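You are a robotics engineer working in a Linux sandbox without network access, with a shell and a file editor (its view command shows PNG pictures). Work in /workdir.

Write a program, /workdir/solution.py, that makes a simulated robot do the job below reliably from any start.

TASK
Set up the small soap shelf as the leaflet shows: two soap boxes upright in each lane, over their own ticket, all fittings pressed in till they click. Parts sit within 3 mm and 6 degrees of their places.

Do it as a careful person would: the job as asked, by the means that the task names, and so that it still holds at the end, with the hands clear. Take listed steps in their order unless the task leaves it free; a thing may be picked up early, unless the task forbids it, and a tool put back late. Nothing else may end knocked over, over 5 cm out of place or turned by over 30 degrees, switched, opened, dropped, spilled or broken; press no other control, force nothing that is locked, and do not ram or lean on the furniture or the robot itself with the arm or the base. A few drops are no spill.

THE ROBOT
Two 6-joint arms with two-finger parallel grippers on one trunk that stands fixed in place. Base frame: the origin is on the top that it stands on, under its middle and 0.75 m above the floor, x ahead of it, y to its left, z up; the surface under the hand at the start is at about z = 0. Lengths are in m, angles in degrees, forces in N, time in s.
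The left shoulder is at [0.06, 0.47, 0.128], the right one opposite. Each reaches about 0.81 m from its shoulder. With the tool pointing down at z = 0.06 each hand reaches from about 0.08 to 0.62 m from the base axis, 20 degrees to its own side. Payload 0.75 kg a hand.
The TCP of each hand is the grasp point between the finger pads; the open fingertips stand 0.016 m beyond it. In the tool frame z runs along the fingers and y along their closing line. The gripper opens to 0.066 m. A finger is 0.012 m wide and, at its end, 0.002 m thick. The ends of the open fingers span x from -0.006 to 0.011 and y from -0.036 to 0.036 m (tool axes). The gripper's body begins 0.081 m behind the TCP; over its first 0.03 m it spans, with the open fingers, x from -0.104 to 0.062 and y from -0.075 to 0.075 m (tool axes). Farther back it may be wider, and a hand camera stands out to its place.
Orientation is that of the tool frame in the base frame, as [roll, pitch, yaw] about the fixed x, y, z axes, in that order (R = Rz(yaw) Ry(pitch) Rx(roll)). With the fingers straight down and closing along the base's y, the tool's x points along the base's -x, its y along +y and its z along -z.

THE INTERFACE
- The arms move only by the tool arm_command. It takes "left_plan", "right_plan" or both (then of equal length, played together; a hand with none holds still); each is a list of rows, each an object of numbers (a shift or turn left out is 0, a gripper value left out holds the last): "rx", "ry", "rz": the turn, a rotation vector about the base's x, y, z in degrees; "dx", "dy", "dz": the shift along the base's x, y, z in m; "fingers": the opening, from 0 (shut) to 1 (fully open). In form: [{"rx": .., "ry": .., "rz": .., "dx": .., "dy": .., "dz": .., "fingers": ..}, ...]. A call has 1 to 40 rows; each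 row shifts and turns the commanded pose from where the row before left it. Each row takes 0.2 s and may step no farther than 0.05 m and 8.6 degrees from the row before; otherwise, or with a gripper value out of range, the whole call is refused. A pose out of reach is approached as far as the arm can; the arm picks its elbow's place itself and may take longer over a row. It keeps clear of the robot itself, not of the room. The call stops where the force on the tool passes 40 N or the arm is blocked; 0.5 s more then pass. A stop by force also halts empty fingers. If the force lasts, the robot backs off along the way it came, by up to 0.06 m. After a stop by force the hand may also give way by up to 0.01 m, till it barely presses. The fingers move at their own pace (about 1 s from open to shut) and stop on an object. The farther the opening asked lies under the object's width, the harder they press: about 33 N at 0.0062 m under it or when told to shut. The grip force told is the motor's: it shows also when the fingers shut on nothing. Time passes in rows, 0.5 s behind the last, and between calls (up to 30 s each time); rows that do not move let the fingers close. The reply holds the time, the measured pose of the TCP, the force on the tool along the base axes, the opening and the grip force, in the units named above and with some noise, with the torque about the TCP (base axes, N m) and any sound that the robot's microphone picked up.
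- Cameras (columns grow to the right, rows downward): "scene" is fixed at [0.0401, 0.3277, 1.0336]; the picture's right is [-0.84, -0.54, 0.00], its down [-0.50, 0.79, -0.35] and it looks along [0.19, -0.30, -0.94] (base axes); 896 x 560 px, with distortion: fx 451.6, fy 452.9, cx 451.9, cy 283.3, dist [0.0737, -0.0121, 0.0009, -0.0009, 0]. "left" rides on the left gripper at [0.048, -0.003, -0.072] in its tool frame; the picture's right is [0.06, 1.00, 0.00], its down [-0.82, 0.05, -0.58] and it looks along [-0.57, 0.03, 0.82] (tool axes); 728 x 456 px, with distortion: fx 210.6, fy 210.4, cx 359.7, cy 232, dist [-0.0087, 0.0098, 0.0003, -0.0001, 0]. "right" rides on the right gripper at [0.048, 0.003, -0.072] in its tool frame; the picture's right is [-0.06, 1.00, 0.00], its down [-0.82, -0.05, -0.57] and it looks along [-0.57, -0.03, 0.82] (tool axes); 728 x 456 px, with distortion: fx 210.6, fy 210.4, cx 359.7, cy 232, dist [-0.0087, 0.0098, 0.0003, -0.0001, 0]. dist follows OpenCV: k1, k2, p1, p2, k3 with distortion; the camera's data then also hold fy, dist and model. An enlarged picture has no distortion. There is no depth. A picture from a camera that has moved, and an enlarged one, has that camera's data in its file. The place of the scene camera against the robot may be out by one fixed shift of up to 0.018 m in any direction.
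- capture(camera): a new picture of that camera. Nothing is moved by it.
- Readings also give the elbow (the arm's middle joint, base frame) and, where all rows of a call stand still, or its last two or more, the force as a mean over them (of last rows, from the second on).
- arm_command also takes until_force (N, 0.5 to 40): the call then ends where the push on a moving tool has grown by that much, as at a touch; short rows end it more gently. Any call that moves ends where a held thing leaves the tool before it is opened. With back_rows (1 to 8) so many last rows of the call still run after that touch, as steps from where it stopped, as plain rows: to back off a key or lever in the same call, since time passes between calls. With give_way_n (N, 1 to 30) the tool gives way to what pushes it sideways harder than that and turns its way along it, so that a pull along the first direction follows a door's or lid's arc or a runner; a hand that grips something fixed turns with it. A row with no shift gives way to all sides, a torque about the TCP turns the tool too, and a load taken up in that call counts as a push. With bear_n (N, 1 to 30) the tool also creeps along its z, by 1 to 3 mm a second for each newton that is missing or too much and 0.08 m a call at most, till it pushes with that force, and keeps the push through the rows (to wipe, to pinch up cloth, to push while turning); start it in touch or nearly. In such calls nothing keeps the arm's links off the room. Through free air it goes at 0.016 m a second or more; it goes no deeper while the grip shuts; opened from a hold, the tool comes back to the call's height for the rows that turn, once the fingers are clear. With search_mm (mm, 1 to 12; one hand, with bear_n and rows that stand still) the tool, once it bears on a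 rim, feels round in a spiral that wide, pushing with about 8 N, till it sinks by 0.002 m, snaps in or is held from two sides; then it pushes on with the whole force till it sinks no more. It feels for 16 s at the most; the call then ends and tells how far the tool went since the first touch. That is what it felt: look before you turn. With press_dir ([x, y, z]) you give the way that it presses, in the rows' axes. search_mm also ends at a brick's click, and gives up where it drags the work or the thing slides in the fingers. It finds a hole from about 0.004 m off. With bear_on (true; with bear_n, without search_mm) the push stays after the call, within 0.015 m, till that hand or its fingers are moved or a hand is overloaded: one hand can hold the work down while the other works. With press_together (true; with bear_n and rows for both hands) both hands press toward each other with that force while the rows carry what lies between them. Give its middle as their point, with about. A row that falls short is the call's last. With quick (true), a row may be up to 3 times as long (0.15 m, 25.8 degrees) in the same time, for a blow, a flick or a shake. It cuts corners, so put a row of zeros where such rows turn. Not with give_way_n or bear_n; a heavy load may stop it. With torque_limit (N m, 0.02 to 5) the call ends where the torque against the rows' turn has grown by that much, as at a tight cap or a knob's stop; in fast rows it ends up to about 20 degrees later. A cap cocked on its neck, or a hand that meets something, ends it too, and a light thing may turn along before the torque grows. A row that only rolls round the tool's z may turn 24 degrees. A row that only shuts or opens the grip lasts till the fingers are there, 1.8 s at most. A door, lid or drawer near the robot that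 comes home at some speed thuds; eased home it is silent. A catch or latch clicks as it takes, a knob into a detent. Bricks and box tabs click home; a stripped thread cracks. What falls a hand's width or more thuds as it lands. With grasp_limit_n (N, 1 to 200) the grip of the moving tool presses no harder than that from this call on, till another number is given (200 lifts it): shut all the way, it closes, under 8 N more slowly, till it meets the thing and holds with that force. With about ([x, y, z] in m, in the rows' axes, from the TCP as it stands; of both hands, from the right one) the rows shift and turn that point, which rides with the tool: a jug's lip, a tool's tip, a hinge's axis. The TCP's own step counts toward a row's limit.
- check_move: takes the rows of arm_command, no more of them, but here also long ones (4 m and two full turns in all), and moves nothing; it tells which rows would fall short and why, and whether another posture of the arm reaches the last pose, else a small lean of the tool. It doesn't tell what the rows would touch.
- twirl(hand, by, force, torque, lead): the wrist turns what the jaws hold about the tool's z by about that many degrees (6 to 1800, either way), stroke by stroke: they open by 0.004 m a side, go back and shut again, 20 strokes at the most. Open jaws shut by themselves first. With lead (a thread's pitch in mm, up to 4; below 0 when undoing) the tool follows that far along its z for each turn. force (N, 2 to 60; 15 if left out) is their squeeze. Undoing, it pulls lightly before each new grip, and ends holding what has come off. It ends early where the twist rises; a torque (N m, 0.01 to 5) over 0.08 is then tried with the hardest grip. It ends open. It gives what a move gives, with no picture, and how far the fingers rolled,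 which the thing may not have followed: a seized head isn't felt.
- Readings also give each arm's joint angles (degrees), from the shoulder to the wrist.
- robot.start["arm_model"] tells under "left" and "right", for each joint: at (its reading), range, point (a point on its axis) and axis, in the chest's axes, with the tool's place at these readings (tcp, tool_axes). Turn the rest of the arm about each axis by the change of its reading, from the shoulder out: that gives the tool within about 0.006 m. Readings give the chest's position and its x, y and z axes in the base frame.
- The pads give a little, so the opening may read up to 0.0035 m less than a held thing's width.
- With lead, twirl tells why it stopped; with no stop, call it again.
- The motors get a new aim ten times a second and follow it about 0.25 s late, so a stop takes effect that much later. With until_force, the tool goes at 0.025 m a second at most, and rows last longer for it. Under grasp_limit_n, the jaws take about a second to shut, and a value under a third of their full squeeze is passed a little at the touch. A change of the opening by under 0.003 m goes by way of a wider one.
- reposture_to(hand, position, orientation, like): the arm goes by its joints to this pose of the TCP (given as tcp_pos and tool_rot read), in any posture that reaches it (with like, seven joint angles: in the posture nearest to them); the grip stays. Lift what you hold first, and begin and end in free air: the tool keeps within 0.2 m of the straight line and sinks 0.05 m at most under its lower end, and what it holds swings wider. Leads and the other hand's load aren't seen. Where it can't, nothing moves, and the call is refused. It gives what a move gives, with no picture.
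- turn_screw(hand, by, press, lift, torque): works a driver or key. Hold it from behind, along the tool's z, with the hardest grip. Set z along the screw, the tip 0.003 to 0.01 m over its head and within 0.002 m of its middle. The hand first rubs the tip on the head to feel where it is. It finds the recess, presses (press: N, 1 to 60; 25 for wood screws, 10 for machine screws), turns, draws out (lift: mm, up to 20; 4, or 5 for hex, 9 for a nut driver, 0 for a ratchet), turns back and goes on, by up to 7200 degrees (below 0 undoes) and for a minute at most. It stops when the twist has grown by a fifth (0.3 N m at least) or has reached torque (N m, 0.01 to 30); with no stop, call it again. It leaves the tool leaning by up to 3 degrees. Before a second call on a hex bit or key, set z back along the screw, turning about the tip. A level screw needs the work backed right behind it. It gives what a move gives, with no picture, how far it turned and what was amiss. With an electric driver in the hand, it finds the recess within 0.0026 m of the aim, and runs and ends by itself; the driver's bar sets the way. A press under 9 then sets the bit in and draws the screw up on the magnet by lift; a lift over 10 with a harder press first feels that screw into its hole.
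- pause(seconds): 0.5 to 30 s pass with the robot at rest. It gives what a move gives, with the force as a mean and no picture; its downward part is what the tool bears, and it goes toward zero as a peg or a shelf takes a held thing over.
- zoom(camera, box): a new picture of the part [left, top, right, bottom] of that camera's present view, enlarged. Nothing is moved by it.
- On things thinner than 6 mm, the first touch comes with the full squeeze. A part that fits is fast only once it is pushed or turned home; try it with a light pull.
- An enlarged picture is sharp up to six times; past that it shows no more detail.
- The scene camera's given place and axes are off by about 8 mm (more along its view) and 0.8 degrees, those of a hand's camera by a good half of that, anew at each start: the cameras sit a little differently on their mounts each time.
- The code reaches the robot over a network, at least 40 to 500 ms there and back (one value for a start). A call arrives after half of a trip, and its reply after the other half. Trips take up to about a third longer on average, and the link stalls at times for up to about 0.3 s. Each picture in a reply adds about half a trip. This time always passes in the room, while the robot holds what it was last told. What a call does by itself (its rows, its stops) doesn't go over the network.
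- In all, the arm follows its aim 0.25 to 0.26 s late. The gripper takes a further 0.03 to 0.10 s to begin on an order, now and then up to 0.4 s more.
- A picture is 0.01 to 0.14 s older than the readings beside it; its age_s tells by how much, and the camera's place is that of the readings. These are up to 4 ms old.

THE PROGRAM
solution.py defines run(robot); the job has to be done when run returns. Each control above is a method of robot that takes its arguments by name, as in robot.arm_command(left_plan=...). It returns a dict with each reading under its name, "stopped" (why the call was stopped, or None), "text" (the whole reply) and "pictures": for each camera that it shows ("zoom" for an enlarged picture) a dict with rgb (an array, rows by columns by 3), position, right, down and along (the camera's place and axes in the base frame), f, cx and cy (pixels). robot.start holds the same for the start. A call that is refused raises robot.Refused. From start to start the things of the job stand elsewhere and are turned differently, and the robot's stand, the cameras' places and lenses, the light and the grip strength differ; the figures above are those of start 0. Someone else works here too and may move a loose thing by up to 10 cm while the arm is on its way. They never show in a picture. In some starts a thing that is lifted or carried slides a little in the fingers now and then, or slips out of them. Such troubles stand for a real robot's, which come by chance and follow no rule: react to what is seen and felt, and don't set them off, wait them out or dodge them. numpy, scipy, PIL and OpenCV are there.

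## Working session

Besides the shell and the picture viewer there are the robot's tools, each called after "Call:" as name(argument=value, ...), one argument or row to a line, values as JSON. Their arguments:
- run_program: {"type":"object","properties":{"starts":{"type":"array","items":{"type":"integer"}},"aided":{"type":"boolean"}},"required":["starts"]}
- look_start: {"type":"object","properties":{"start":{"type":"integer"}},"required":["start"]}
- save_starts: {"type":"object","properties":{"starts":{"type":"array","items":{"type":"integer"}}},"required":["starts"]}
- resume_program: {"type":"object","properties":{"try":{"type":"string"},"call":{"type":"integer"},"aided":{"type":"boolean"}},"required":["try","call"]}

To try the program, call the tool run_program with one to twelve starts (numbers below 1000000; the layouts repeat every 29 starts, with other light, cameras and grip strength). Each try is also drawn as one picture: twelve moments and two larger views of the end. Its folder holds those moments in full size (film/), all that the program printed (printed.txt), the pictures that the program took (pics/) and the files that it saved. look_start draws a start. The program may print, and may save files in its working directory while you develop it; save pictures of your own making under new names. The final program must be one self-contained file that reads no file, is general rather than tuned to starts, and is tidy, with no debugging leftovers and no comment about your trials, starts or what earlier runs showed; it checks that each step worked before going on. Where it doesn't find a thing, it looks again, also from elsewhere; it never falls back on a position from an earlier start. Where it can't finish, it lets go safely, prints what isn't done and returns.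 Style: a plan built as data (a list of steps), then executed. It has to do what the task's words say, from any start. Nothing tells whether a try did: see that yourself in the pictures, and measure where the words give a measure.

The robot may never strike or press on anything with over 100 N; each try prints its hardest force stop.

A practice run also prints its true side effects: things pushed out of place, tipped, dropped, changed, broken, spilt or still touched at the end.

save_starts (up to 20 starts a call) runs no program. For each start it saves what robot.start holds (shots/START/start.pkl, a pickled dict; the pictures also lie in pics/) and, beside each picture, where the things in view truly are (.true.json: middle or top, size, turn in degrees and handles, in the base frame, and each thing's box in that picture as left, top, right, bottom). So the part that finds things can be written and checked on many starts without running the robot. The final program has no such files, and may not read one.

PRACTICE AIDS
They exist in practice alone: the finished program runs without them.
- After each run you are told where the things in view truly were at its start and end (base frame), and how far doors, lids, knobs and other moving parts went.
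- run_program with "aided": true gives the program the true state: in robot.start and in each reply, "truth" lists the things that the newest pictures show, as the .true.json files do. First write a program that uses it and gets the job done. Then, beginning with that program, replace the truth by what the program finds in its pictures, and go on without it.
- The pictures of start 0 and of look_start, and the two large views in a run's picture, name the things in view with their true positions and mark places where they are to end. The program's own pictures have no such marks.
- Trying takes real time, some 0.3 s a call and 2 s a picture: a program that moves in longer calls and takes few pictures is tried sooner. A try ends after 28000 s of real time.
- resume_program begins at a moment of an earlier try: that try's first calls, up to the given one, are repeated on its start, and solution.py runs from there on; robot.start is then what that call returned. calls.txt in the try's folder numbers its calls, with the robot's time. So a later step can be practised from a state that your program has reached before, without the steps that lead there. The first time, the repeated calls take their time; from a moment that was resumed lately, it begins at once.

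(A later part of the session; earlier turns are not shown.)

```bash
cd /workdir; cat runs/054_start79/printed.txt | head -40; grep -n "olive ticket" runs/054_start79/log.txt | head; tail -120 runs/054_start79/log.txt | cut -c1-220
```

```text
At the olive ticket at 0, -64.7 mm on the base: the olive ticket has slid in the fingers.
At the olive ticket at 0, -64.7 mm on the base: the olive ticket gives way instead of going in.
At the olive ticket at 0, -64.7 mm on the base: the olive ticket does not click.
At the olive ticket at 0, -64.7 mm on the base: the olive ticket gives way instead of going in.
At the olive ticket at 0, -64.7 mm on the base: the olive ticket is not where it was.
At the olive ticket at 0, -64.7 mm on the base: the olive ticket is not where it was.
At the olive ticket at 0, -64.7 mm on the base: the olive ticket is not where it was.
At the olive ticket at 0, -64.7 mm on the base: the olive ticket is not where it was.
At the olive ticket at 0, -64.7 mm on the base: the olive ticket is not where it was.
At the olive ticket at 0, -64.7 mm on the base: the olive ticket is not where it was.
Giving up: the olive ticket at 0, -64.7 mm on the base could not be placed.
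Not done: the olive ticket at 0, -64.7 mm on the base.
Not done: the orange ticket at 84, -64.7 mm on the base.
Not done: the flag at 134.5, -64.7 mm on the base.
17 of 20 parts are in place.
cpu 199
403:#21 call 546 t=1000 the olive ticket at 0, -64.7 mm on the base right final from [479.9 -219.8 15.5] tips (0, 1, 12) slant 10/10
410:  TROUBLE at call 557: the olive ticket has slid in the fingers; open 52.8 tips [307.9 40.6 76.6]
420:  TROUBLE at call 567: the olive ticket gives way instead of going in; open 52.8 tips [306.8 43.8 26.0]
435:  TROUBLE at call 581: the olive ticket does not click; open 52.8 tips [304.6 40.2 30.5]
443:  TROUBLE at call 590: the olive ticket gives way instead of going in; open 52.8 tips [306.2 41.8 30.2]
452:#22 call 602 t=1128 the olive ticket at 0, -64.7 mm on the base right final from [420.0 -260.0 15.5] tips (0, 1, 12) slant 30/30
454:  TROUBLE at call 604: the olive ticket is not where it was; open 65.9 tips [419.0 -261.5 58.5]
455:    tumbled olive ticket [404.8 -272.1 7.7] [-0.0 -1.0 -0.1] 0.62
456:    tumbled olive ticket [404.8 -272.1 7.7] [-0.0 -1.0 -0.1] 0.62
457:    tumbled olive ticket [404.8 -272.1 7.7] [-0.0 -1.0 -0.1] 0.63
#19 call 506 t=849 the back stop at 84, 44.4 mm on the base right final from [180.0 -140.0 28.0] tips (0, 9, 37) slant 10/10
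  seen 1.00 126 [-0.3 0.1 -0.2 -0.4 0.0 -0.2]
    at [0.7 0.7 1.1] [0.0 0.1 -0.1] F [-0.8 0.4 1.7] f
    at [0.9 0.3 0.2] [0.1 0.1 -0.4] F [0.0 0.7 1.7] f
    at [-0.9 -0.1 -0.8] [-0.3 -0.2 0.0] F [-0.2 -0.4 1.8] f
  gripped 2.9 of 4 F 31.3
  held 0.92 92 [0.4 0.1 -0.7 -0.3 -0.8 -0.3] open 2.9
  base 0.81 335 [0.2 0.1 -1.0 -0.0 -0.2 0.1]
    at [-0.4 -0.5 3.0] [0.0 0.1 -0.3] F [-0.3 0.8 2.2] f
    at [-0.5 -0.3 1.1] [0.0 0.1 -0.2] F [-1.5 1.9 2.0] f
    at [-1.2 -0.9 -1.7] [-0.2 -0.1 0.5] F [-7.6 7.2 0.2] f
    at [0.4 -0.9 -1.1] [0.0 -0.0 0.1] F [-8.5 6.9 -0.6] f
    at [0.0 -0.2 2.0] [-0.0 0.4 -0.2] F [-0.7 -0.6 2.5] 
    >> call 523 arm_command  : snap
    at [-0.1 -0.8 0.4] [-0.1 0.3 -0.2] F [-4.9 3.7 2.4] 
    at [-0.5 -0.7 0.0] [-0.2 0.3 -0.3] F [1.8 -0.3 1.8] 
    at [-0.3 -0.9 0.1] [-0.2 0.3 -0.6] F [1.7 -1.6 -2.5] released
#20 call 526 t=959 the lavender ticket at -84, -64.7 mm on the base left final from [355.6 230.6 15.5] tips (0, 1, 12) slant 10/10
  seen 0.89 101 [0.9 -0.9 -0.0 0.6 0.0 -0.9]
    at [-0.3 1.1 1.1] [0.2 0.3 0.2] F [0.1 0.6 2.4] f
    at [1.3 0.4 1.0] [0.1 0.1 0.0] F [0.4 0.8 2.5] f
    at [0.6 -0.1 0.3] [-0.1 -0.2 -0.2] F [1.7 0.7 1.7] f
  gripped 52.8 of 54 F 30.4
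  held 1.00 49 [0.4 -0.7 -1.9 -0.0 -0.3 -0.1] open 52.8
  base 0.71 358 [0.6 -0.8 -0.3 -0.0 -0.2 -0.2]
    at [-0.1 -0.4 1.4] [-0.0 -0.0 -0.4] F [1.7 0.9 2.1] f
    at [0.2 0.2 0.1] [0.2 -0.2 0.1] F [-0.0 -0.3 1.8] f
    at [-0.4 -0.4 3.7] [0.1 -0.1 -0.1] F [-2.9 -2.2 8.4] 
    at [-0.4 -0.5 3.0] [0.1 -0.1 0.2] F [0.6 0.3 8.4] 
    at [-0.5 -0.3 2.2] [-0.1 -0.2 0.4] F [1.8 3.4 10.8] 
    >> call 543 arm_command  : snap
    at [-0.4 -0.4 -0.1] [-0.3 -0.3 0.9] F [6.5 6.7 9.7] 
    at [-0.4 -0.4 -0.3] [-0.3 -0.3 0.9] F [1.2 2.6 4.0] 
    at [-1.3 -0.3 -0.4] [-0.4 0.1 1.0] F [-1.7 -1.0 0.8] released
#21 call 546 t=1000 the olive ticket at 0, -64.7 mm on the base right final from [479.9 -219.8 15.5] tips (0, 1, 12) slant 10/10
  seen 0.94 95 [0.4 1.1 -0.1 0.0 0.0 0.3]
    at [-0.7 0.7 2.2] [0.1 0.1 0.1] F [0.2 1.6 2.5] f
    at [-0.7 0.3 1.3] [0.1 0.1 0.2] F [-0.3 1.9 2.2] f
    at [-0.4 0.6 0.0] [0.1 0.0 0.2] F [0.1 0.3 2.2] f
  gripped 52.8 of 54 F 30.5
  held 0.89 70 [-0.1 -1.3 -6.2 -1.6 0.1 0.1] open 52.8
  TROUBLE at call 557: the olive ticket has slid in the fingers; open 52.8 tips [307.9 40.6 76.6]
  held 0.90 73 [-0.1 -0.8 -3.0 -1.1 0.1 -0.1] open 52.8
  base 0.76 511 [0.8 -0.8 -1.3 -0.1 -0.0 0.1]
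    at [-0.8 0.9 -0.1] [-0.0 0.3 -0.1] F [-0.9 0.0 2.0] f
    at [0.8 -0.4 -1.0] [0.0 -0.4 0.0] F [2.2 -0.5 0.5] f
    at [-1.4 -1.1 -2.8] [0.0 -0.1 0.2] F [-1.6 1.1 3.5] 
    at [-1.1 -1.2 -4.5] [-0.2 0.1 0.0] F [-8.4 3.6 6.2] 
    at [-1.0 -1.1 -4.6] [-0.7 0.3 -0.1] F [-2.3 3.7 4.7] 
    at [-0.9 -0.8 -5.3] [-0.9 0.4 -0.4] F [-6.1 6.5 8.5] 
    at [-0.7 -0.9 -7.6] [-1.3 0.7 -0.5] F [-11.9 10.3 9.3] 
  TROUBLE at call 567: the olive ticket gives way instead of going in; open 52.8 tips [306.8 43.8 26.0]
    >> call 568 arm_command  : snap
    >> call 569 arm_command  : pop
  held 0.88 72 [-0.1 -0.7 -2.4 -0.8 0.1 0.0] open 52.8
  base 0.77 513 [0.9 -1.0 -1.3 -0.1 -0.1 0.1]
    at [0.3 -0.1 -1.4] [0.0 0.5 0.2] F [-3.0 1.8 -1.5] f
    at [-0.4 -0.1 1.6] [0.2 1.0 0.2] F [-7.3 3.5 0.2] f
    at [-1.8 2.8 2.5] [0.5 0.4 -0.2] F [6.4 -2.8 0.0] 
    at [0.9 -1.2 -3.3] [-0.5 -0.2 -0.5] F [1.6 0.7 0.3] 
    at [1.8 -2.1 -4.5] [-0.7 -0.5 -0.4] F [-3.2 1.9 8.0] 
    at [1.8 -2.6 -4.9] [-1.3 -0.3 -0.4] F [0.8 1.9 10.8] 
    at [2.0 -3.0 -4.9] [-1.5 -0.2 -0.7] F [-6.7 6.4 18.2] 
    at [2.1 -3.0 -5.0] [-1.8 -0.1 -1.0] F [-5.9 6.5 21.1] 
    at [2.3 -3.3 -5.2] [-2.3 0.3 -1.2] F [-6.9 7.5 24.7] 
    at [2.6 -3.4 -5.5] [-2.9 0.6 -1.6] F [-9.9 9.9 28.3] 
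  TROUBLE at call 581: the olive ticket does not click; open 52.8 tips [304.6 40.2 30.5]
  held 0.88 72 [-0.0 -0.4 -1.3 -0.5 0.0 -0.0] open 52.8
  base 0.77 506 [0.9 -0.9 -1.2 -0.2 -0.1 0.1]
    at [0.2 -0.2 1.3] [0.1 0.2 0.1] F [-8.4 3.5 0.4] f
    at [-0.9 -0.1 3.3] [0.4 0.8 -0.1] F [-6.7 2.1 0.6] f
    at [-0.7 -0.2 1.0] [0.4 0.9 -0.1] F [-7.5 2.8 0.5] f
    at [-2.5 1.3 -1.1] [0.2 0.3 0.0] F [9.1 -3.4 0.6] 
    at [1.0 -2.0 -7.3] [-0.5 -0.5 0.0] F [-5.7 0.6 8.3] 
  TROUBLE at call 590: the olive ticket gives way instead of going in; open 52.8 tips [306.2 41.8 30.2]
  held 0.73 60 [0.1 -0.3 0.5 -0.2 -0.2 0.0] open 52.8
    at [-0.8 -0.5 -1.0] [0.1 0.2 -0.0] F [-0.5 0.6 2.2] f
    at [-1.4 0.3 0.2] [0.2 0.2 -0.0] F [-0.8 0.5 1.6] f
    at [0.4 -0.1 -2.3] [-0.0 -0.0 0.3] F [-0.9 -0.3 2.2] 
    at [1.1 -1.3 -3.3] [-0.3 -0.1 0.3] F [-0.2 1.3 1.7] 
    at [1.3 -1.1 -4.0] [-0.1 -0.2 0.3] F [-0.0 1.3 2.0] 
    at [1.6 -1.1 -4.6] [-0.1 -0.2 0.3] F [-0.9 1.2 2.3] 
    at [2.0 -0.8 -5.4] [0.0 -0.2 0.4] F [-2.0 1.7 -0.9] released
#22 call 602 t=1128 the olive ticket at 0, -64.7 mm on the base right final from [420.0 -260.0 15.5] tips (0, 1, 12) slant 30/30
  seen 0.50 51 [-2.2 12.7 -0.0 -0.0 0.0 1.0]
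  TROUBLE at call 604: the olive ticket is not where it was; open 65.9 tips [419.0 -261.5 58.5]
    tumbled olive ticket [404.8 -272.1 7.7] [-0.0 -1.0 -0.1] 0.62
    tumbled olive ticket [404.8 -272.1 7.7] [-0.0 -1.0 -0.1] 0.62
    tumbled olive ticket [404.8 -272.1 7.7] [-0.0 -1.0 -0.1] 0.63
    tumbled olive ticket [404.8 -272.1 7.7] [-0.0 -1.0 -0.1] 0.63
    tumbled olive ticket [404.8 -272.2 7.7] [-0.0 -1.0 -0.1] 0.63
  world: wanting ['olive ticket'] []
  world: wanting [] [('olive ticket', '[412.3 -267.9 15.5]', 'up')]
#23 call 622 t=1181 the olive ticket at 0, -64.7 mm on the base right final from [412.3 -267.9 15.5] tips (0, 1, 12) slant 5/5
  seen 0.42 43 [-0.5 -11.2 0.0 0.0 -0.0 -2.9]
  TROUBLE at call 624: the olive ticket is not where it was; open 65.9 tips [411.8 -269.7 57.0]
  world: wanting [] [('olive ticket', '[412.7 -267.7 15.5]', 'up')]
#24 call 634 t=1218 the olive ticket at 0, -64.7 mm on the base right RELAY to [140.0 100.0 0.0] from [412.7 -267.7 15.5] tips (0, 1, 12) slant 10/10
  seen 0.45 49 [0.8 -6.8 -0.0 -0.0 -0.0 177.3]
  TROUBLE at call 636: the olive ticket is not where it was; open 65.9 tips [413.4 -269.3 59.4]
  world: wanting [] [('olive ticket', '[411.4 -269.0 15.5]', 'up')]
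#25 call 646 t=1253 the olive ticket at 0, -64.7 mm on the base right final from [411.4 -269.0 15.5] tips (0, 1, 12) slant 20/20
  seen 0.65 75 [-4.3 -13.6 0.6 -1.0 -0.1 0.8]
  TROUBLE at call 648: the olive ticket is not where it was; open 65.9 tips [410.6 -268.3 57.9]
  world: wanting [] [('olive ticket', '[413.4 -267.3 15.5]', 'up')]
#26 call 659 t=1291 the olive ticket at 0, -64.7 mm on the base right final from [413.4 -267.3 15.5] tips (0, 1, 12) slant 30/30
  seen 0.45 43 [1.1 -2.4 -0.0 -0.0 0.0 -179.5]
  TROUBLE at call 661: the olive ticket is not where it was; open 65.9 tips [412.2 -270.0 59.5]
  world: wanting [] [('olive ticket', '[412.3 -265.9 15.5]', 'up')]
#27 call 671 t=1330 the olive ticket at 0, -64.7 mm on the base right final from [412.3 -265.9 15.5] tips (0, 1, 12) slant 5/5
  seen 0.41 43 [-4.1 -1.3 -0.0 -0.0 -0.0 0.7]
  TROUBLE at call 673: the olive ticket is not where it was; open 65.9 tips [411.0 -267.9 58.0]
Traceback (most recent call last):
  File "/tmp/_all.py", line 2266, in run
    job.carry_out(step)
    ~~~~~~~~~~~~~^^^^^^
  File "/tmp/_all.py", line 2235, in carry_out
    raise Trouble(f"{step} could not be placed")
core.Trouble: the olive ticket at 0, -64.7 mm on the base could not be placed
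```

```bash
cd /workdir/dev; cat sheet2.py; cat t120.py; ls ../runs/054_start79 | grep -i "held5\|v2[1-7]"; cat ../src/c_vision.py
```

```text
from t103 import *
run=sys.argv[1]; ims=[]
for c in map(int,sys.argv[2:]):
    f=f'{run}/held{c}.pkl'; d,v,load,fit=remeasure2(f); im=draw(v,load.thing.kind.traces,fit.pose)
    raw=cv2.imdecode(d['rgb'],1)[:,:,::-1]
    h,w=im.shape[:2]; k=h/raw.shape[0]; raw=cv2.resize(raw,(w,h))
    box=(slice(0,int(h*.62)),slice(int(w*.33),int(w*.67))); a=np.hstack([raw[box],im[box]]); a=cv2.resize(a,(800,int(800*a.shape[0]/a.shape[1])))
    cv2.putText(a,f'{c} {fit.support:.2f}',(10,30),0,1,(0,0,255),2); ims.append(a)
if len(ims)%2: ims.append(0*ims[0])
cv2.imwrite('/tmp/sheet.png',np.vstack([np.hstack(ims[i:i+2]) for i in range(0,len(ims),2)]))
from t103 import *
def one(f):
    d=pickle.load(open(f,'rb'))
    if 'grip' not in d or d['opening']>10: return
    d,v,load,fit=remeasure2(f); t=rel(v,d['pose'],fit.pose); e=tru(d,load.thing.kind,fit.pose) if d['kind']!='flag' else None
    return d['kind'].split()[-1],f,fit.support,fit.count,t,e,load.seen
if __name__=='__main__':
    with Pool(2) as p: R=[r for r in p.map(one,sorted(glob.glob('../runs/0[345]*/held*.pkl')),10) if r]
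    pickle.dump(R,open('/tmp/held4.pkl','wb'))
    for k in('divider','fence','stop','flag'):
        S=[r for r in R if r[0]==k]; print(k,len(S),np.round(np.percentile([r[2] for r in S],[1,5,25,50]),2),np.percentile([r[3] for r in S],[1,5,25,50]))
    for r in R:
        if r[2]<.6 or np.linalg.norm(r[4][[0,2]])>3 or abs(r[4][4])>5: print(r[0],r[1][8:-4],'%.2f %d'%r[2:4],f1(r[4][[0,2,4]]),'' if r[5] is None else f1(r[5]),'' if r[6] else 'LOST')
held517.pkl
held537.pkl
held557.pkl
held560.pkl
held571.pkl
held585.pkl
held594.pkl
v21a.jpg
v21b.jpg
v22a.jpg
v23a.jpg
v24a.jpg
v25a.jpg
v26a.jpg
v27a.jpg
# ---------------------------------------------------------------- pictures

NEAREST = 55 * MM           # what is nearer to a camera is no use for measuring
TABLE = (-0.15, -0.09)
HUES = {"blue": (137, 28, 0.08), "lavender": (65, 28, 0.15), "red": (-2, 20, 0.2),
        "orange": (-51, 14, 0.2), "yellow": (-78, 5, 0.28), "olive": (-100, 10, 0.18)}


class View:
    """A picture without distortion, with the pose of the camera that took it."""

    def __init__(self, picture, balance=(1, 1, 1)):
        rgb = np.ascontiguousarray(picture["rgb"])
        self.focal = np.array([picture["f"], picture.get("fy", picture["f"])], float)
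        self.centre = np.array([picture["cx"], picture["cy"]], float) - 0.5
        if "dist" in picture:
            lens = np.c_[np.diag(np.r_[self.focal, 1])[:, :2], np.r_[self.centre, 1]]
            rgb = cv2.undistort(rgb, lens, np.array(picture["dist"], float))
        self.raw, self.balance = rgb, np.float32(balance)
        self.size = np.array(rgb.shape[1::-1])
        axes = np.array([picture[k] for k in ("right", "down", "along")], float).T
        self.pose = pose(picture["position"], Rotation.from_matrix(axes).as_matrix())
        self.blind = self.empty

    @property
    def empty(self):
        return ~self.raw.any(2)

    @property
    @functools.lru_cache(8)
    def rgb(self):
        return cv2.GaussianBlur(self.raw.astype(np.float32), (0, 0), 0.6) * self.balance

    def pixels(self, points):
        """Where points given in the camera's frame show."""
        return points[..., :2] / np.maximum(points[..., 2:], 0.005) * self.focal + self.centre

    def project(self, points):
        return self.pixels(apply(inverse(self.pose), points))

    def rays(self, pixels):
        xy = (np.asarray(pixels, float) - self.centre) / self.focal
        return np.concatenate([xy, np.ones(xy.shape[:-1] + (1,))], -1) @ self.pose[:3, :3].T

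    def ground(self, pixels, height=0.0):
        """The points at some height that show at these pixels."""
        rays = self.rays(pixels)
        return self.pose[:3, 3] + rays * (height - self.pose[2, 3]) / np.minimum(rays[..., 2:], -0.02)

    def sees(self, pixels):
        inside = ((pixels > 2) & (pixels < self.size - 3)).all(-1)
        return inside & ~pick_pixels(self.blind, pixels)

    def paint(self, bodies, corner=(0, 0), size=None, scale=1.0):
        """The silhouette of some placed shapes, as a mask of the picture or of a window in it."""
        mask = np.zeros((self.size if size is None else size)[::-1], np.uint8)
        for shape, placed in bodies:
            to_camera = inverse(self.pose) @ placed
            for solid in shape.solids:
                corners = ahead(apply(to_camera, solid.corners))
                if len(corners):
                    spots = (self.pixels(corners) + 0.5 - corner) * scale - 0.5
                    cv2.fillConvexPoly(mask, cv2.convexHull(np.int32(spots * 16)), 1, shift=4)
        return mask

    @functools.lru_cache(16)
    def map(self, colour):
        return likeness(self.rgb, colour)

    @functools.lru_cache(200)
    def packed_mask(self, colour):
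        return np.packbits(coloured(self.rgb, colour))

    def mask(self, colour):
        return np.unpackbits(self.packed_mask(colour), count=self.blind.size).reshape(self.blind.shape) > self.blind


def ahead(corners, near=0.01):
    """The corners of a convex solid, cut off just in front of the camera."""
    front, back = corners[corners[:, 2] > near], corners[corners[:, 2] <= near]
    if not len(back):
        return front
    share = (front[:, None, 2:] - near) / (front[:, None, 2:] - back[:, 2:])
    return np.vstack([front, (front[:, None] + (back - front[:, None]) * share).reshape(-1, 3)])


def pick_pixels(image, pixels):
    at = np.clip(np.rint(pixels), 0, np.array(image.shape[1::-1]) - 1).astype(int)
    return image[at[..., 1], at[..., 0]]


def sample(image, pixels):
    return cv2.remap(image, pixels.astype(np.float32), None, cv2.INTER_LINEAR,
                     borderMode=cv2.BORDER_REPLICATE)


def chroma(rgb):
    """Red and blue against green, which shade leaves alone."""
    level = np.log(rgb + np.float32(4))
    return level[..., 0] - level[..., 1], level[..., 2] - level[..., 1]


def white_balance(rgb):
    """Gains that give the table, which fills much of the picture, its own colour."""
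    red, blue = chroma(rgb.astype(np.float32))
    table = (rgb[..., 1] > 50) & (abs(red + 0.22) < 0.16) & (abs(blue + 0.12) < 0.16)
    if table.mean() < 0.03:
        return np.ones(3)
    return np.exp([TABLE[0] - np.median(red[table]), 0, TABLE[1] - np.median(blue[table])])


def likeness(rgb, colour):
    """A map that is higher on things of this colour than on what lies round them."""
    level = np.log(rgb.sum(2) + 15)
    if colour == "bright":
        return level * 1.2
    red, blue = chroma(rgb)
    if colour == "white":
        return level * 1.2 + np.clip(red + 0.5 * blue, -0.3, 0) * 4
    hue, half, least = HUES[colour]
    turned = (red + 0.07 + 1j * (blue + 0.05)) * np.complex64(np.exp(-1j * hue * DEG))
    strong = np.clip(turned.real / least - 1, 0, 1)
    aside = np.abs(turned.imag) - turned.real * np.float32(np.tan(half * DEG))
    return strong * np.clip(1 - aside / 0.05, 0, 1) * np.clip((rgb.max(2) - 18) / 15, 0, 1)


def coloured(rgb, colour):
    """The pixels that have this colour."""
    if colour in HUES:
        return likeness(rgb, colour) > 0.4
    red, blue = chroma(rgb)
    if colour == "table":
        return (red < -0.075) & (red > -0.33) & (abs(blue - 0.6 * red) < 0.075)
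    return (abs(red) < 0.07) & (abs(blue + 0.07) < 0.075) & (rgb[..., 1] > 75)


def grown(mask, pixels):
    return cv2.dilate(np.uint8(mask), np.ones((2 * pixels + 1,) * 2, np.uint8)) > 0


# ---------------------------------------------------------------- fitting shapes to edges

@dataclass
class Fit:
    pose: np.ndarray          # of the thing, in the frame of the view's pose
    support: float            # share of its visible outline that was found
    count: int                # outline points found
    weight: np.ndarray        # information about a twist in the thing's own frame


def outline_in(view, traces, placed, hiders):
    """The visible outline: points and outward directions in the thing's frame, and their colours.

    Other things hide it where they stand in front, or behind it in its own colour."""
    eye = apply(inverse(placed), view.pose[:3, 3])
    found = [(point, out, np.full(len(point), colour)) for point, out, colour in traces(eye)]
    point, out, colour = (np.concatenate(column) for column in zip(*found))
    world = apply(placed, point)
    keep = view.sees(view.project(world)) & (np.linalg.norm(point - eye, axis=1) > NEAREST)
    for other in hiders:
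        back = inverse(other.pose)
        origin = apply(back, view.pose[:3, 3])
        rays = apply(back, world[keep]) - origin
        begins = other.kind.shape.entry(origin, rays, 0.7 * MM)
        keep[keep] = np.where(colour[keep] == other.kind.colour, np.isinf(begins),
                              begins > 1 - 1.5 * MM / np.linalg.norm(rays, axis=1))
    return point[keep], out[keep], colour[keep]


def image_normals(view, to_camera, point, out):
    """Pixels of outline points, the edge's unit normal there and pixels per metre along it."""
    at = apply(to_camera, point)
    plane = unit(np.cross(at, np.cross(out @ to_camera[:3, :3].T, at)))
    normal = unit(plane[:, :2] / view.focal)
    return view.pixels(at), normal, view.focal[0] / np.maximum(at[:, 2], 0.01)


def find_edges(view, pixels, normal, colours, reach):
    """How far along each normal the colour falls off, and whether it clearly does."""
    steps = np.arange(-reach - 2.5, reach + 2.6, 0.5)
    line = pixels[:, None] + normal[:, None] * steps[:, None]
    side = normal[:, None, ::-1] * [1, -1]
    fall = np.zeros((len(pixels), len(steps) - 4))
    for colour in set(colours):
        rows = colours == colour
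        values = sum(sample(view.map(colour), line[rows] + k * side[rows]) for k in (-1, 0, 1)) / 3
        fall[rows] = values[:, :-4] - values[:, 4:]
    rgb = sum(sample(view.rgb, line + k * side) for k in (-1, 0, 1))
    contrast = np.linalg.norm(rgb[:, :-4] - rgb[:, 4:], axis=2)
    steps = steps[2:-2]
    peak = (fall >= np.roll(fall, 1, 1)) & (fall >= np.roll(fall, -1, 1)) & (np.abs(steps) <= reach)
    merit = peak * np.minimum(fall, 0.5) * (1 - 0.6 * (steps / (reach + 1.5)) ** 2)
    merit *= view.sees(line[:, 2:-2])
    best = merit.argmax(1)
    rows = np.arange(len(best))
    clear = merit[rows, best] > 0.07
    near = np.abs(np.arange(len(steps)) - best[:, None]) <= 2
    best = np.clip((contrast * near * (fall > 0)).argmax(1), 1, len(steps) - 2)
    left, mid, right = (contrast[rows, best + k] for k in (-1, 0, 1))
    nudge = np.clip(0.5 * (left - right) / np.minimum(left - 2 * mid + right, -1e-6), -0.5, 0.5)
    return steps[best] + 0.5 * nudge, clear


def pixel_rates(view, to_camera, point, normal):
    """How far each point moves along its normal (pixels) for a twist in the thing's frame."""
    at = apply(to_camera, point)
    scaled = normal * view.focal / at[:, 2:]
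    rate = np.c_[scaled, -(scaled * at[:, :2]).sum(1) / at[:, 2]] @ to_camera[:3, :3]
    return np.c_[rate, np.cross(point, rate)]


def spread(shift, turn, frame=None, about=(0, 0, 0)):
    """Information for these deviations along and about the axes of frame, turning about a point."""
    sigma = np.r_[np.broadcast_to(shift, 3), np.broadcast_to(turn, 3)]
    axes = np.eye(3) if frame is None else frame
    change = np.kron(np.eye(2), axes)
    change[:3, 3:] = axes @ np.cross(np.eye(3), about).T
    return change.T @ np.diag(sigma ** -2.0) @ change


def edges_in(view, traces, placed, hiders, reach, swell):
    """Outline points, the edges that a picture has near them, and what is known of those."""
    point, out, colours = outline_in(view, traces, placed, hiders)
    if len(point) >= 12:
        pixels, normal, scale = image_normals(view, inverse(view.pose) @ placed, point, out)
        reach = float(np.ceil(np.clip(reach * MM * np.median(scale), 2, 40)))
        offset, clear = find_edges(view, pixels + normal * swell, normal, colours, reach)
        return view, point, pixels + normal * (offset[:, None] + swell), normal, clear, reach, scale


def fit_edges(views, traces, start, prior, hiders=(), reaches=(3, 2, 1.2, 0.8)):
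    """Refine a pose so that the outline meets the pictures' edges; reaches are in mm.

    Blur and shade make a thing look a little larger or smaller all round, which is fitted too."""
    placed, swell = start, 0.0
    prior = np.pad(prior, (0, 1)) + np.diag([0] * 6 + [0.5 ** -2])
    for far in reaches:
        found = [edges for view in views if (edges := edges_in(view, traces, placed, hiders, far, swell))]
        if not found:
            return Fit(start, 0.0, 0, np.zeros((6, 6)))
        for width in (1.5, 1.0, 0.7, 0.6):
            weight, pull, met = 0, prior @ np.r_[to_twist(inverse(placed) @ start), -swell], []
            for view, point, edge, normal, clear, reach, scale in found:
                to_camera = inverse(view.pose) @ placed
                error = ((edge - view.pixels(apply(to_camera, point))) * normal).sum(1) - swell
                trust = clear * np.maximum(1 - (error / (width * reach + 0.3)) ** 2, 0) ** 2 / (1 + 0.5 * reach) ** 2
                rates = np.c_[pixel_rates(view, to_camera, point, normal), np.ones(len(point))]
                weight, pull = weight + (rates.T * trust) @ rates, pull + (rates.T * trust) @ error
                met += list(clear & (np.abs(error) < np.maximum(1.0, 0.4 * MM * scale)))
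            change = np.linalg.solve(weight + prior, pull)
            placed, swell = placed @ from_twist(change[:6]), swell + change[6]
    return Fit(placed, np.mean(met), sum(met), weight[:6, :6])


def slide_to_edges(views, traces, start, hiders=(), reach=20 * MM, turn=6 * DEG, step=1.5 * MM):
    """The level shift and turn of a pose that best lays its outline on the pictures' edges."""
    probes = []
    for view in views:
        point, out, colours = outline_in(view, traces, start, hiders)
        every = len(point) * len(views) // 300 + 1
        for colour in set(colours[::every]):
            own = np.flatnonzero(colours[::every] == colour) * every
            _, normal, scale = image_normals(view, inverse(view.pose) @ start, point[own], out[own])
            probes.append((view, view.map(colour), apply(start, point[own]),
                           normal * np.maximum(1.5, 0.7 * step * scale)[:, None]))
    if not probes:
        return start
    points = np.vstack([probe[2] for probe in probes])
    pivot = points.mean(0)
    arm = np.linalg.norm(points - pivot, axis=1).max()
    steps = np.arange(-round(reach / step), round(reach / step) + 1) * step
    grid = np.array([(x, y, 0) for x in steps for y in steps if np.hypot(x, y) <= reach * 1.01])
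    best = (-np.inf, start)
    for angle in np.linspace(-turn, turn, 2 * int(np.ceil(turn * arm / step / 1.5)) + 1):
        turned = pose(pivot, rot_z(angle)) @ pose(-pivot)
        score, shifts = np.zeros(len(grid)), grid @ rot_z(yaw_of(start) + angle).T
        for view, levels, world, across in probes:
            at = view.project(apply(turned, world)[None] + shifts[:, None])
            fall = sample(levels, at - across) - sample(levels, at + across)
            score += (np.clip(fall, -0.6, 0.6) * view.sees(at)).sum(1)
        k = score.argmax()
        if score[k] > best[0]:
            best = (score[k], pose(shifts[k]) @ turned @ start)
    return best[1]
```

```bash
cd /workdir/dev; python3 sheet2.py ../runs/054_start79 537 557 560 571 585 594; cat t103.py
```

```text
from t82 import *
def setup(f):
    d=pickle.load(open(f,'rb')); v=heldview(d); run=os.path.dirname(f); n=int(f.split('held')[-1][:-4])
    st=max(k for k in (int(s.split('state')[-1][:-4]) for s in glob.glob(run+'/state*.pkl')) if k<=n)
    S=pickle.load(open(f'{run}/state{st}.pkl','rb')); hid=[Thing(KIND[k],p,ft) for k,p,ft in S['things'] if ft]
    first=n==min(k for k in (int(s.split('held')[-1][:-4]) for s in glob.glob(run+'/held*.pkl')) if k>st)
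    return d,v,[h for h in hid if np.linalg.norm(h.middle-v.tool[:3,3])<.3],first
def rel(v,held,p):
    t=to_twist(pose(-TIPS)@inverse(v.tool)@p@inverse(held)@pose(TIPS)); return t/[MM,MM,MM,DEG,DEG,DEG]
def tru(d,K,p):
    T=d['truth']
    if not T: return None
    T=T['things'] if isinstance(T,dict) else T
    e=err(d,Thing(K,p),p)
    if e is None: return None
    tb=[flat(*t['centre'][:2],t['yaw']*DEG) for t in T if 'base' in t['name']][0]; m=apply(tb@inverse(d['base'])@p,K.shape.middle)
    t=min([t for t in T if K.name.split()[-1] in t['name']],key=lambda t:np.linalg.norm(m-t['centre']))
    return np.r_[e,t['tilt']-np.degrees(np.arccos(min(1,p[2,2])))]
def one(f):
    try: d,v,hid,first=setup(f)
    except Exception as e: return
    if 'grip' not in d: return
    K=KIND[d['kind']]; held=d['pose']; g=[g for g in K.grips if g.axis==d['grip'][0]][0]; down=unit(v.tool[2,:3]*(-1,0,-1))*MM
    def fit_from(h,slide,turn,reaches=(3,2,1.2,.8)):
        prior=spread(np.array((slide,.7,slide))*MM,np.array((1.5,turn,1.5))*DEG,h[:3,:3],apply(inverse(h),TIPS))
        ft=fit_edges([v],K.traces,v.tool@h,prior,hid,reaches); return ft.support,ft.count,rel(v,held,ft.pose),tru(d,K,ft.pose),ft.pose
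    tight=fit_from(shifted(held,down*2),2.5,2) if g.width>10 else fit_from(held,.9,2)
    wide=[fit_from(pose(TIPS+down*far,rot_y(t*DEG))@pose(-TIPS)@held,4,8,(4,3,2,1.2,.8)) for far,t in [(2,0),(9,0),(-5,0)]+[(3,s*t) for t in(12,25,40,60,88) for s in(1,-1)]]
    return dict(f=f,kind=d['kind'].split()[-1],grip=d['grip'],first=first,tight=tight,wide=wide,asis=tru(d,K,v.tool@held),down=down/MM)
if __name__=='__main__':
    with Pool(2) as p: R=[r for r in p.map(one,sorted(glob.glob('../runs/*/held*.pkl')),10) if r]
    pickle.dump(R,open('/tmp/held3.pkl','wb')); print(len(R))
```

View /tmp/sheet.png

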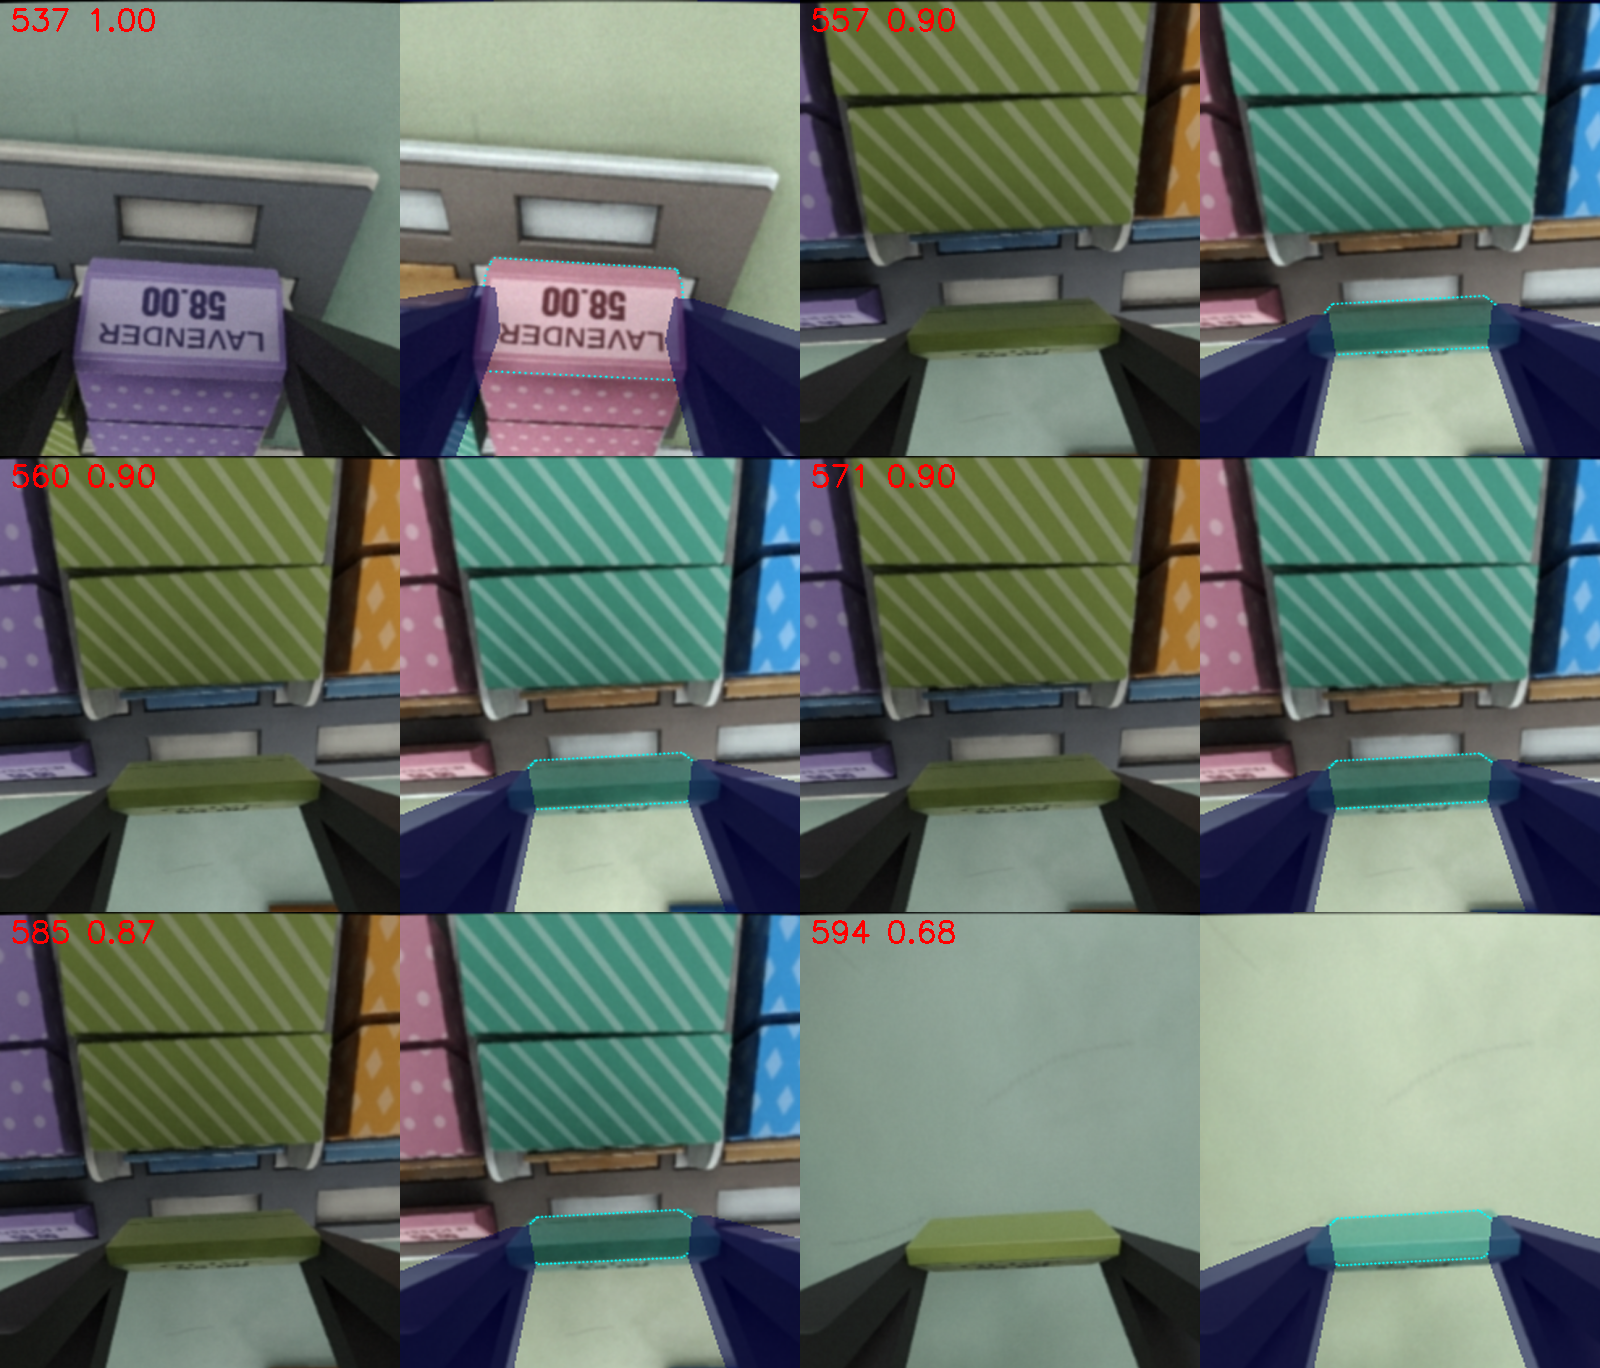

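```bash
cd /workdir/runs/054_start79; python3 -c "
import cv2,numpy as np
ims=[cv2.imread(f'v{n}a.jpg') for n in (22,23,24,25,26,27)]
ims=[cv2.resize(i,(728,456)) for i in ims]
cv2.imwrite('/tmp/sheet.png',np.vstack([np.hstack(ims[k:k+2]) for k in (0,2,4)]))"; cat /workdir/dev/t116.py | head -40
```

```text
import glob,re,sys
import numpy as np
pat=sys.argv[1]
for run in sorted(glob.glob('../runs/0[45][13579]_*')):
    try: T=open(run+'/log.txt').read()
    except: continue
    for blk in T.split('\n#'):
        L=blk.split('\n')
        if not re.search(pat,L[0]) or 'final' not in L[0]: continue
        g=[l for l in L if 'gripped' in l]; b=[i for i,l in enumerate(L) if l.startswith('  base')]
        if not g or not b: continue
        seg=L[b[0]+1:]; e=[i for i,l in enumerate(seg) if 'TROUBLE' in l or 'released' in l]; seg=seg[:e[0]+1] if e else seg
        ats=[(np.array(l.split('[')[1].split(']')[0].split(),float),float(l.split('F [')[1].split(']')[0].split()[2])) for l in seg if l.startswith('    at')]
        first=[a for a in ats if a[1]>5.5][:1]
        print(run[8:].replace('start',''),L[0].split('base ')[1].split()[0][0],L[0].split('tips')[1],'F',g[0].split()[-1],L[b[0]-1].split('open')[0][6:],'| first',first[0] if first else '','w',sum('wiggle' in l for l in seg),'|',(ats[-1][0] if 'released' in seg[-1] else 'TROUBLE '+seg[-1].split(': ')[1][:30]))
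```

View /tmp/sheet.png

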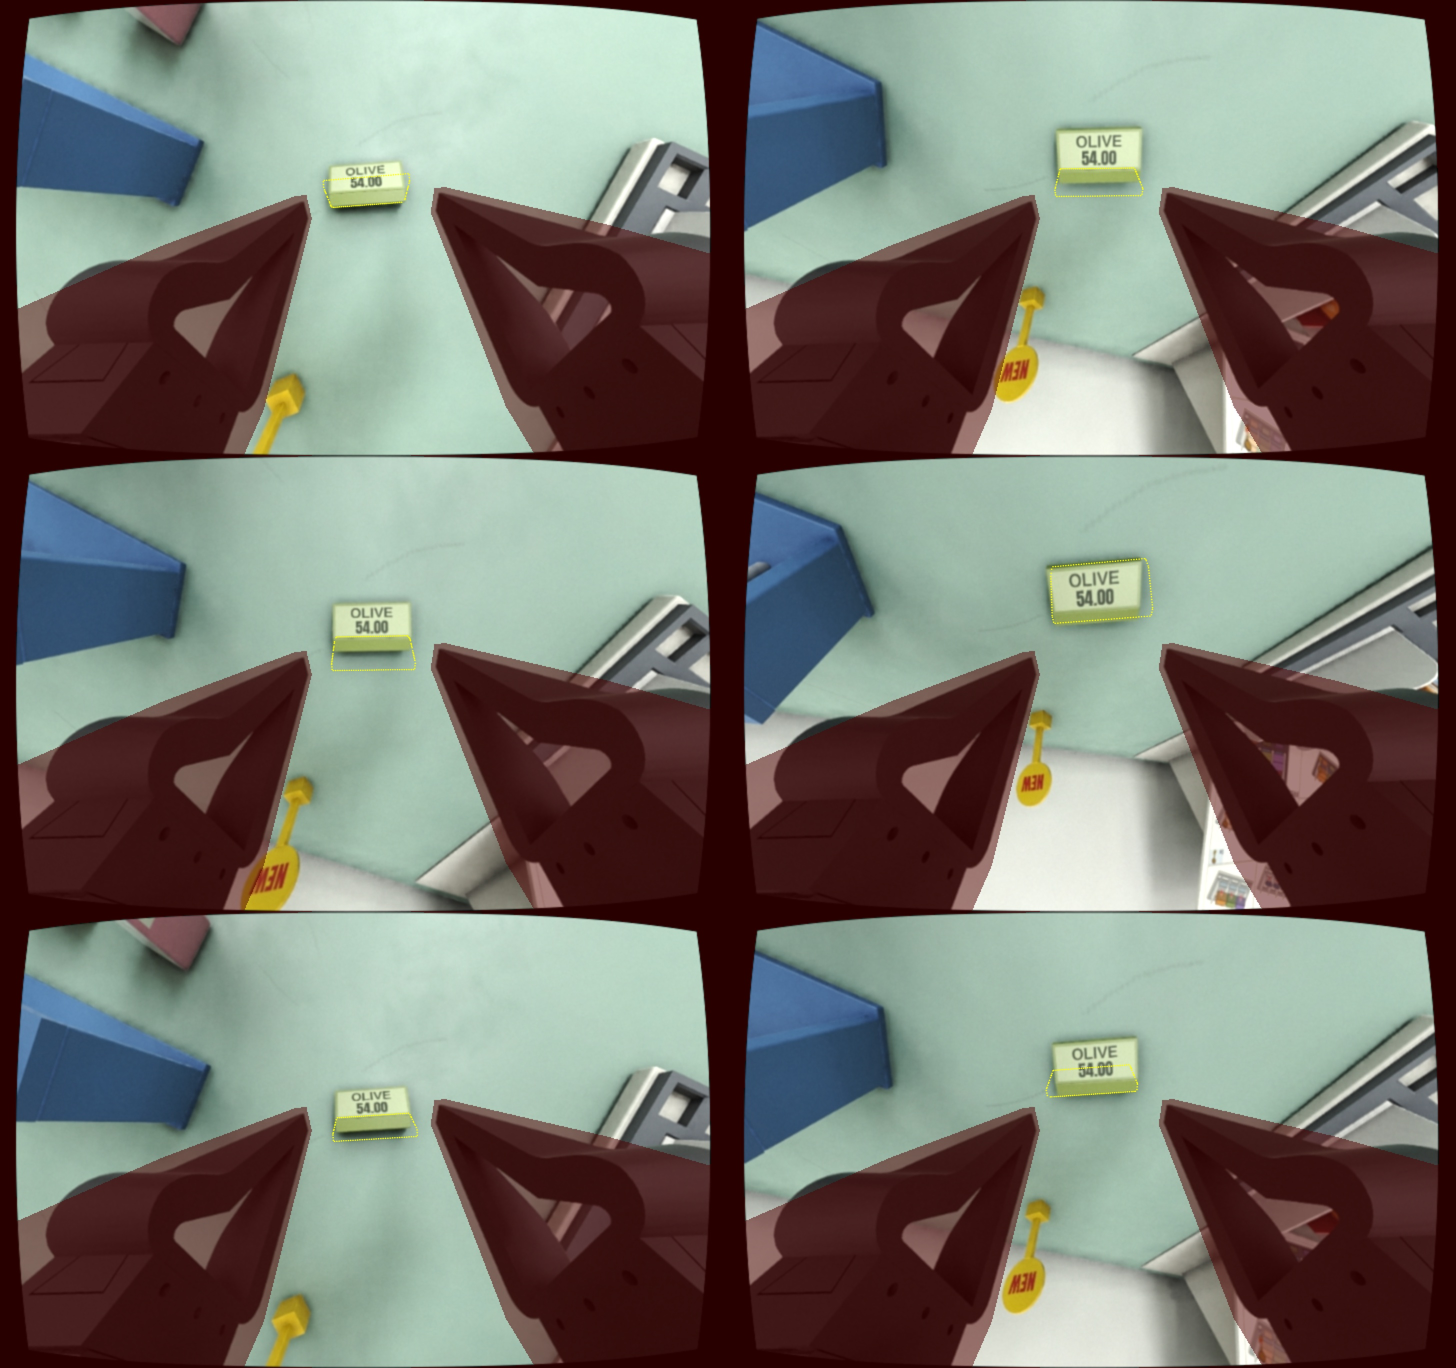

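```bash
cd /workdir/dev; cat > t130.py <<'E'
import glob,re,sys
import numpy as np
R=[]
for run in sorted(glob.glob('../runs/0[45]*_*')):
    try: T=open(run+'/log.txt').read()
    except: continue
    for blk in T.split('\n#'):
        L=blk.split('\n')
        if 'ticket' not in L[0] or 'final' not in L[0] or 'released' not in blk: continue
        H=[np.array(l.split('[')[1].split(']')[0].split(),float) for l in L if l.startswith('  held')]
        sup=[l.split()[1:3] for l in L if l.startswith('  held')]
        rel=[l for l in L if 'released' in l][0]
        z=float(rel.split('[')[1].split(']')[0].split()[2])
        if 'snap' not in blk: continue
        tot=sum(H)
        R.append((run[8:],L[0].split('the ')[1].split()[0],len(H),tot[2],tot[1],tot[3],z,sup[0],L[0].split('slant')[1]))
for c in('lavender','olive','orange'):
    S=[r for r in R if r[1]==c]; a=np.array([(r[3],r[6],r[6]-r[3]) for r in S])
    print(c,len(S),'fit z',np.percentile(a[:,0],[2,10,50,90,98]).round(1),'resid',np.percentile(a[:,1],[2,10,50,90,98]).round(1),'true slide',np.percentile(a[:,2],[2,10,50,90,98]).round(1))
for r in R:
    if abs(r[3])>3.5 or abs(r[6])>2.5: print(r[0],r[1],r[2],'z %.1f y %.1f rx %.1f resid %.1f'%r[3:7],r[7],r[8])
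E
python3 t130.py; ls ../runs/054_start79/pics | tail -40; cat t122.py | head -20
```

```text
lavender 53 fit z [-4.3 -2.5 -1.4 -0.3 -0. ] resid [-2.3 -1.8 -0.9  0.2  1.4] true slide [-1.4 -0.8  0.5  1.5  4.9]
olive 51 fit z [-4.1 -2.3 -1.4 -0.4 -0.1] resid [-3.9 -1.7 -0.8  1.5  2. ] true slide [-1.2 -0.9  0.5  2.4  5.2]
orange 50 fit z [-4.2 -2.9 -1.4 -0.1  0.6] resid [-2.7 -1.9 -0.2  1.1  2.2] true slide [-1.7  0.1  0.8  2.8  5.6]
043_start62 orange 2 z -0.4 y -1.9 rx -1.1 resid 4.7 ['0.80', '43']  0/0
047_start66 lavender 1 z -1.6 y -1.1 rx 0.0 resid 3.1 ['0.85', '46']  0/0
047_start68 orange 1 z -4.7 y 0.6 rx -0.2 resid 0.9 ['1.00', '51']  5/5
047_start71 orange 1 z -4.2 y -0.4 rx -0.1 resid 2.1 ['1.00', '54']  0/0
049_start23 orange 1 z -2.6 y -0.4 rx -0.9 resid -2.7 ['0.66', '57']  5/5
051_start49 orange 1 z -3.8 y -0.4 rx 0.5 resid 0.2 ['1.00', '77']  10/10
051_start50 olive 1 z -2.0 y -1.5 rx -0.4 resid -3.0 ['0.78', '60']  10/10
051_start53 lavender 1 z -1.8 y -0.5 rx 0.0 resid -3.2 ['0.65', '28']  0/0
051_start55 olive 1 z -3.6 y 0.1 rx 0.0 resid -0.4 ['1.00', '46']  0/0
051_start57 lavender 1 z -4.4 y 0.4 rx 1.6 resid 1.4 ['1.00', '74']  0/0
051_start57 olive 1 z -3.9 y 0.7 rx 0.0 resid -0.2 ['0.98', '45']  0/0
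053_start29 orange 1 z 3.6 y 0.7 rx 2.6 resid 1.9 ['0.94', '16']  20/20
053_start30 orange 1 z -1.6 y -1.0 rx -0.1 resid -2.9 ['0.76', '56']  10/10
053_start32 olive 1 z -1.7 y -0.6 rx 0.0 resid -3.5 ['0.91', '41']  0/0
053_start35 olive 1 z -2.3 y 0.4 rx 0.4 resid 2.9 ['0.82', '59']  0/0
054_start41 orange 1 z -3.7 y -0.4 rx -0.1 resid -0.2 ['0.94', '46']  0/0
054_start46 olive 1 z -4.1 y -2.0 rx -1.2 resid -3.9 ['0.77', '59']  20/20
054_start79 olive 5 z -12.4 y -3.5 rx -4.2 resid -5.4 ['0.89', '70']  10/10
054_start98 lavender 1 z -4.8 y -0.2 rx 0.6 resid 0.1 ['0.97', '73']  0/0
684_right.json
684_right.png
686_right.json
686_right.png
688_right.json
688_right.png
690_right.json
690_right.png
692_right.json
692_right.png
697_right.json
697_right.png
699_right.json
699_right.png
701_right.json
701_right.png
703_right.json
703_right.png
705_right.json
705_right.png
709_right.json
709_right.png
711_right.json
711_right.png
714_right.json
714_right.png
716_right.json
716_right.png
719_right.json
719_right.png
723_right.json
723_right.png
725_right.json
725_right.png
727_right.json
727_right.png
729_right.json
729_right.png
731_right.json
731_right.png
from w import *
def recs(run):
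    f=open(run+'/rec.pkl','rb'); o=[]
    while 1:
        try: o.append(pickle.load(f))
        except EOFError: return o
if __name__=='__main__':
    run,a,b=sys.argv[1],int(sys.argv[2]),int(sys.argv[3]); R=recs(run)
    st=sorted(glob.glob(run+'/state*.pkl'))[0]; job=state(st,int(run.split('start')[1])%29)
    for i,(n,k,kw,r,aims,_) in enumerate(R):
        if a<=n<=b and k=='arm_command':
            side=list(kw)[0].split('_')[0]; arm=job.arms[side=='right']; arm.note(dict(r,text='')); rows=kw[side+'_plan']
            aim=R[i+1][4][side=='right'][0]; mid,half=dead_band(arm.read)
            print(n,len(rows),'dz',f1([x.get('dz',0)/MM for x in rows][:9]),'z %.1f'%(arm.tool[2,3]/MM),'F',r[side+'_force'],'slack',f1((aim-mid)/half),'deg',np.round((aim-mid)/DEG,2),'q',f1(arm.read/DEG))
```

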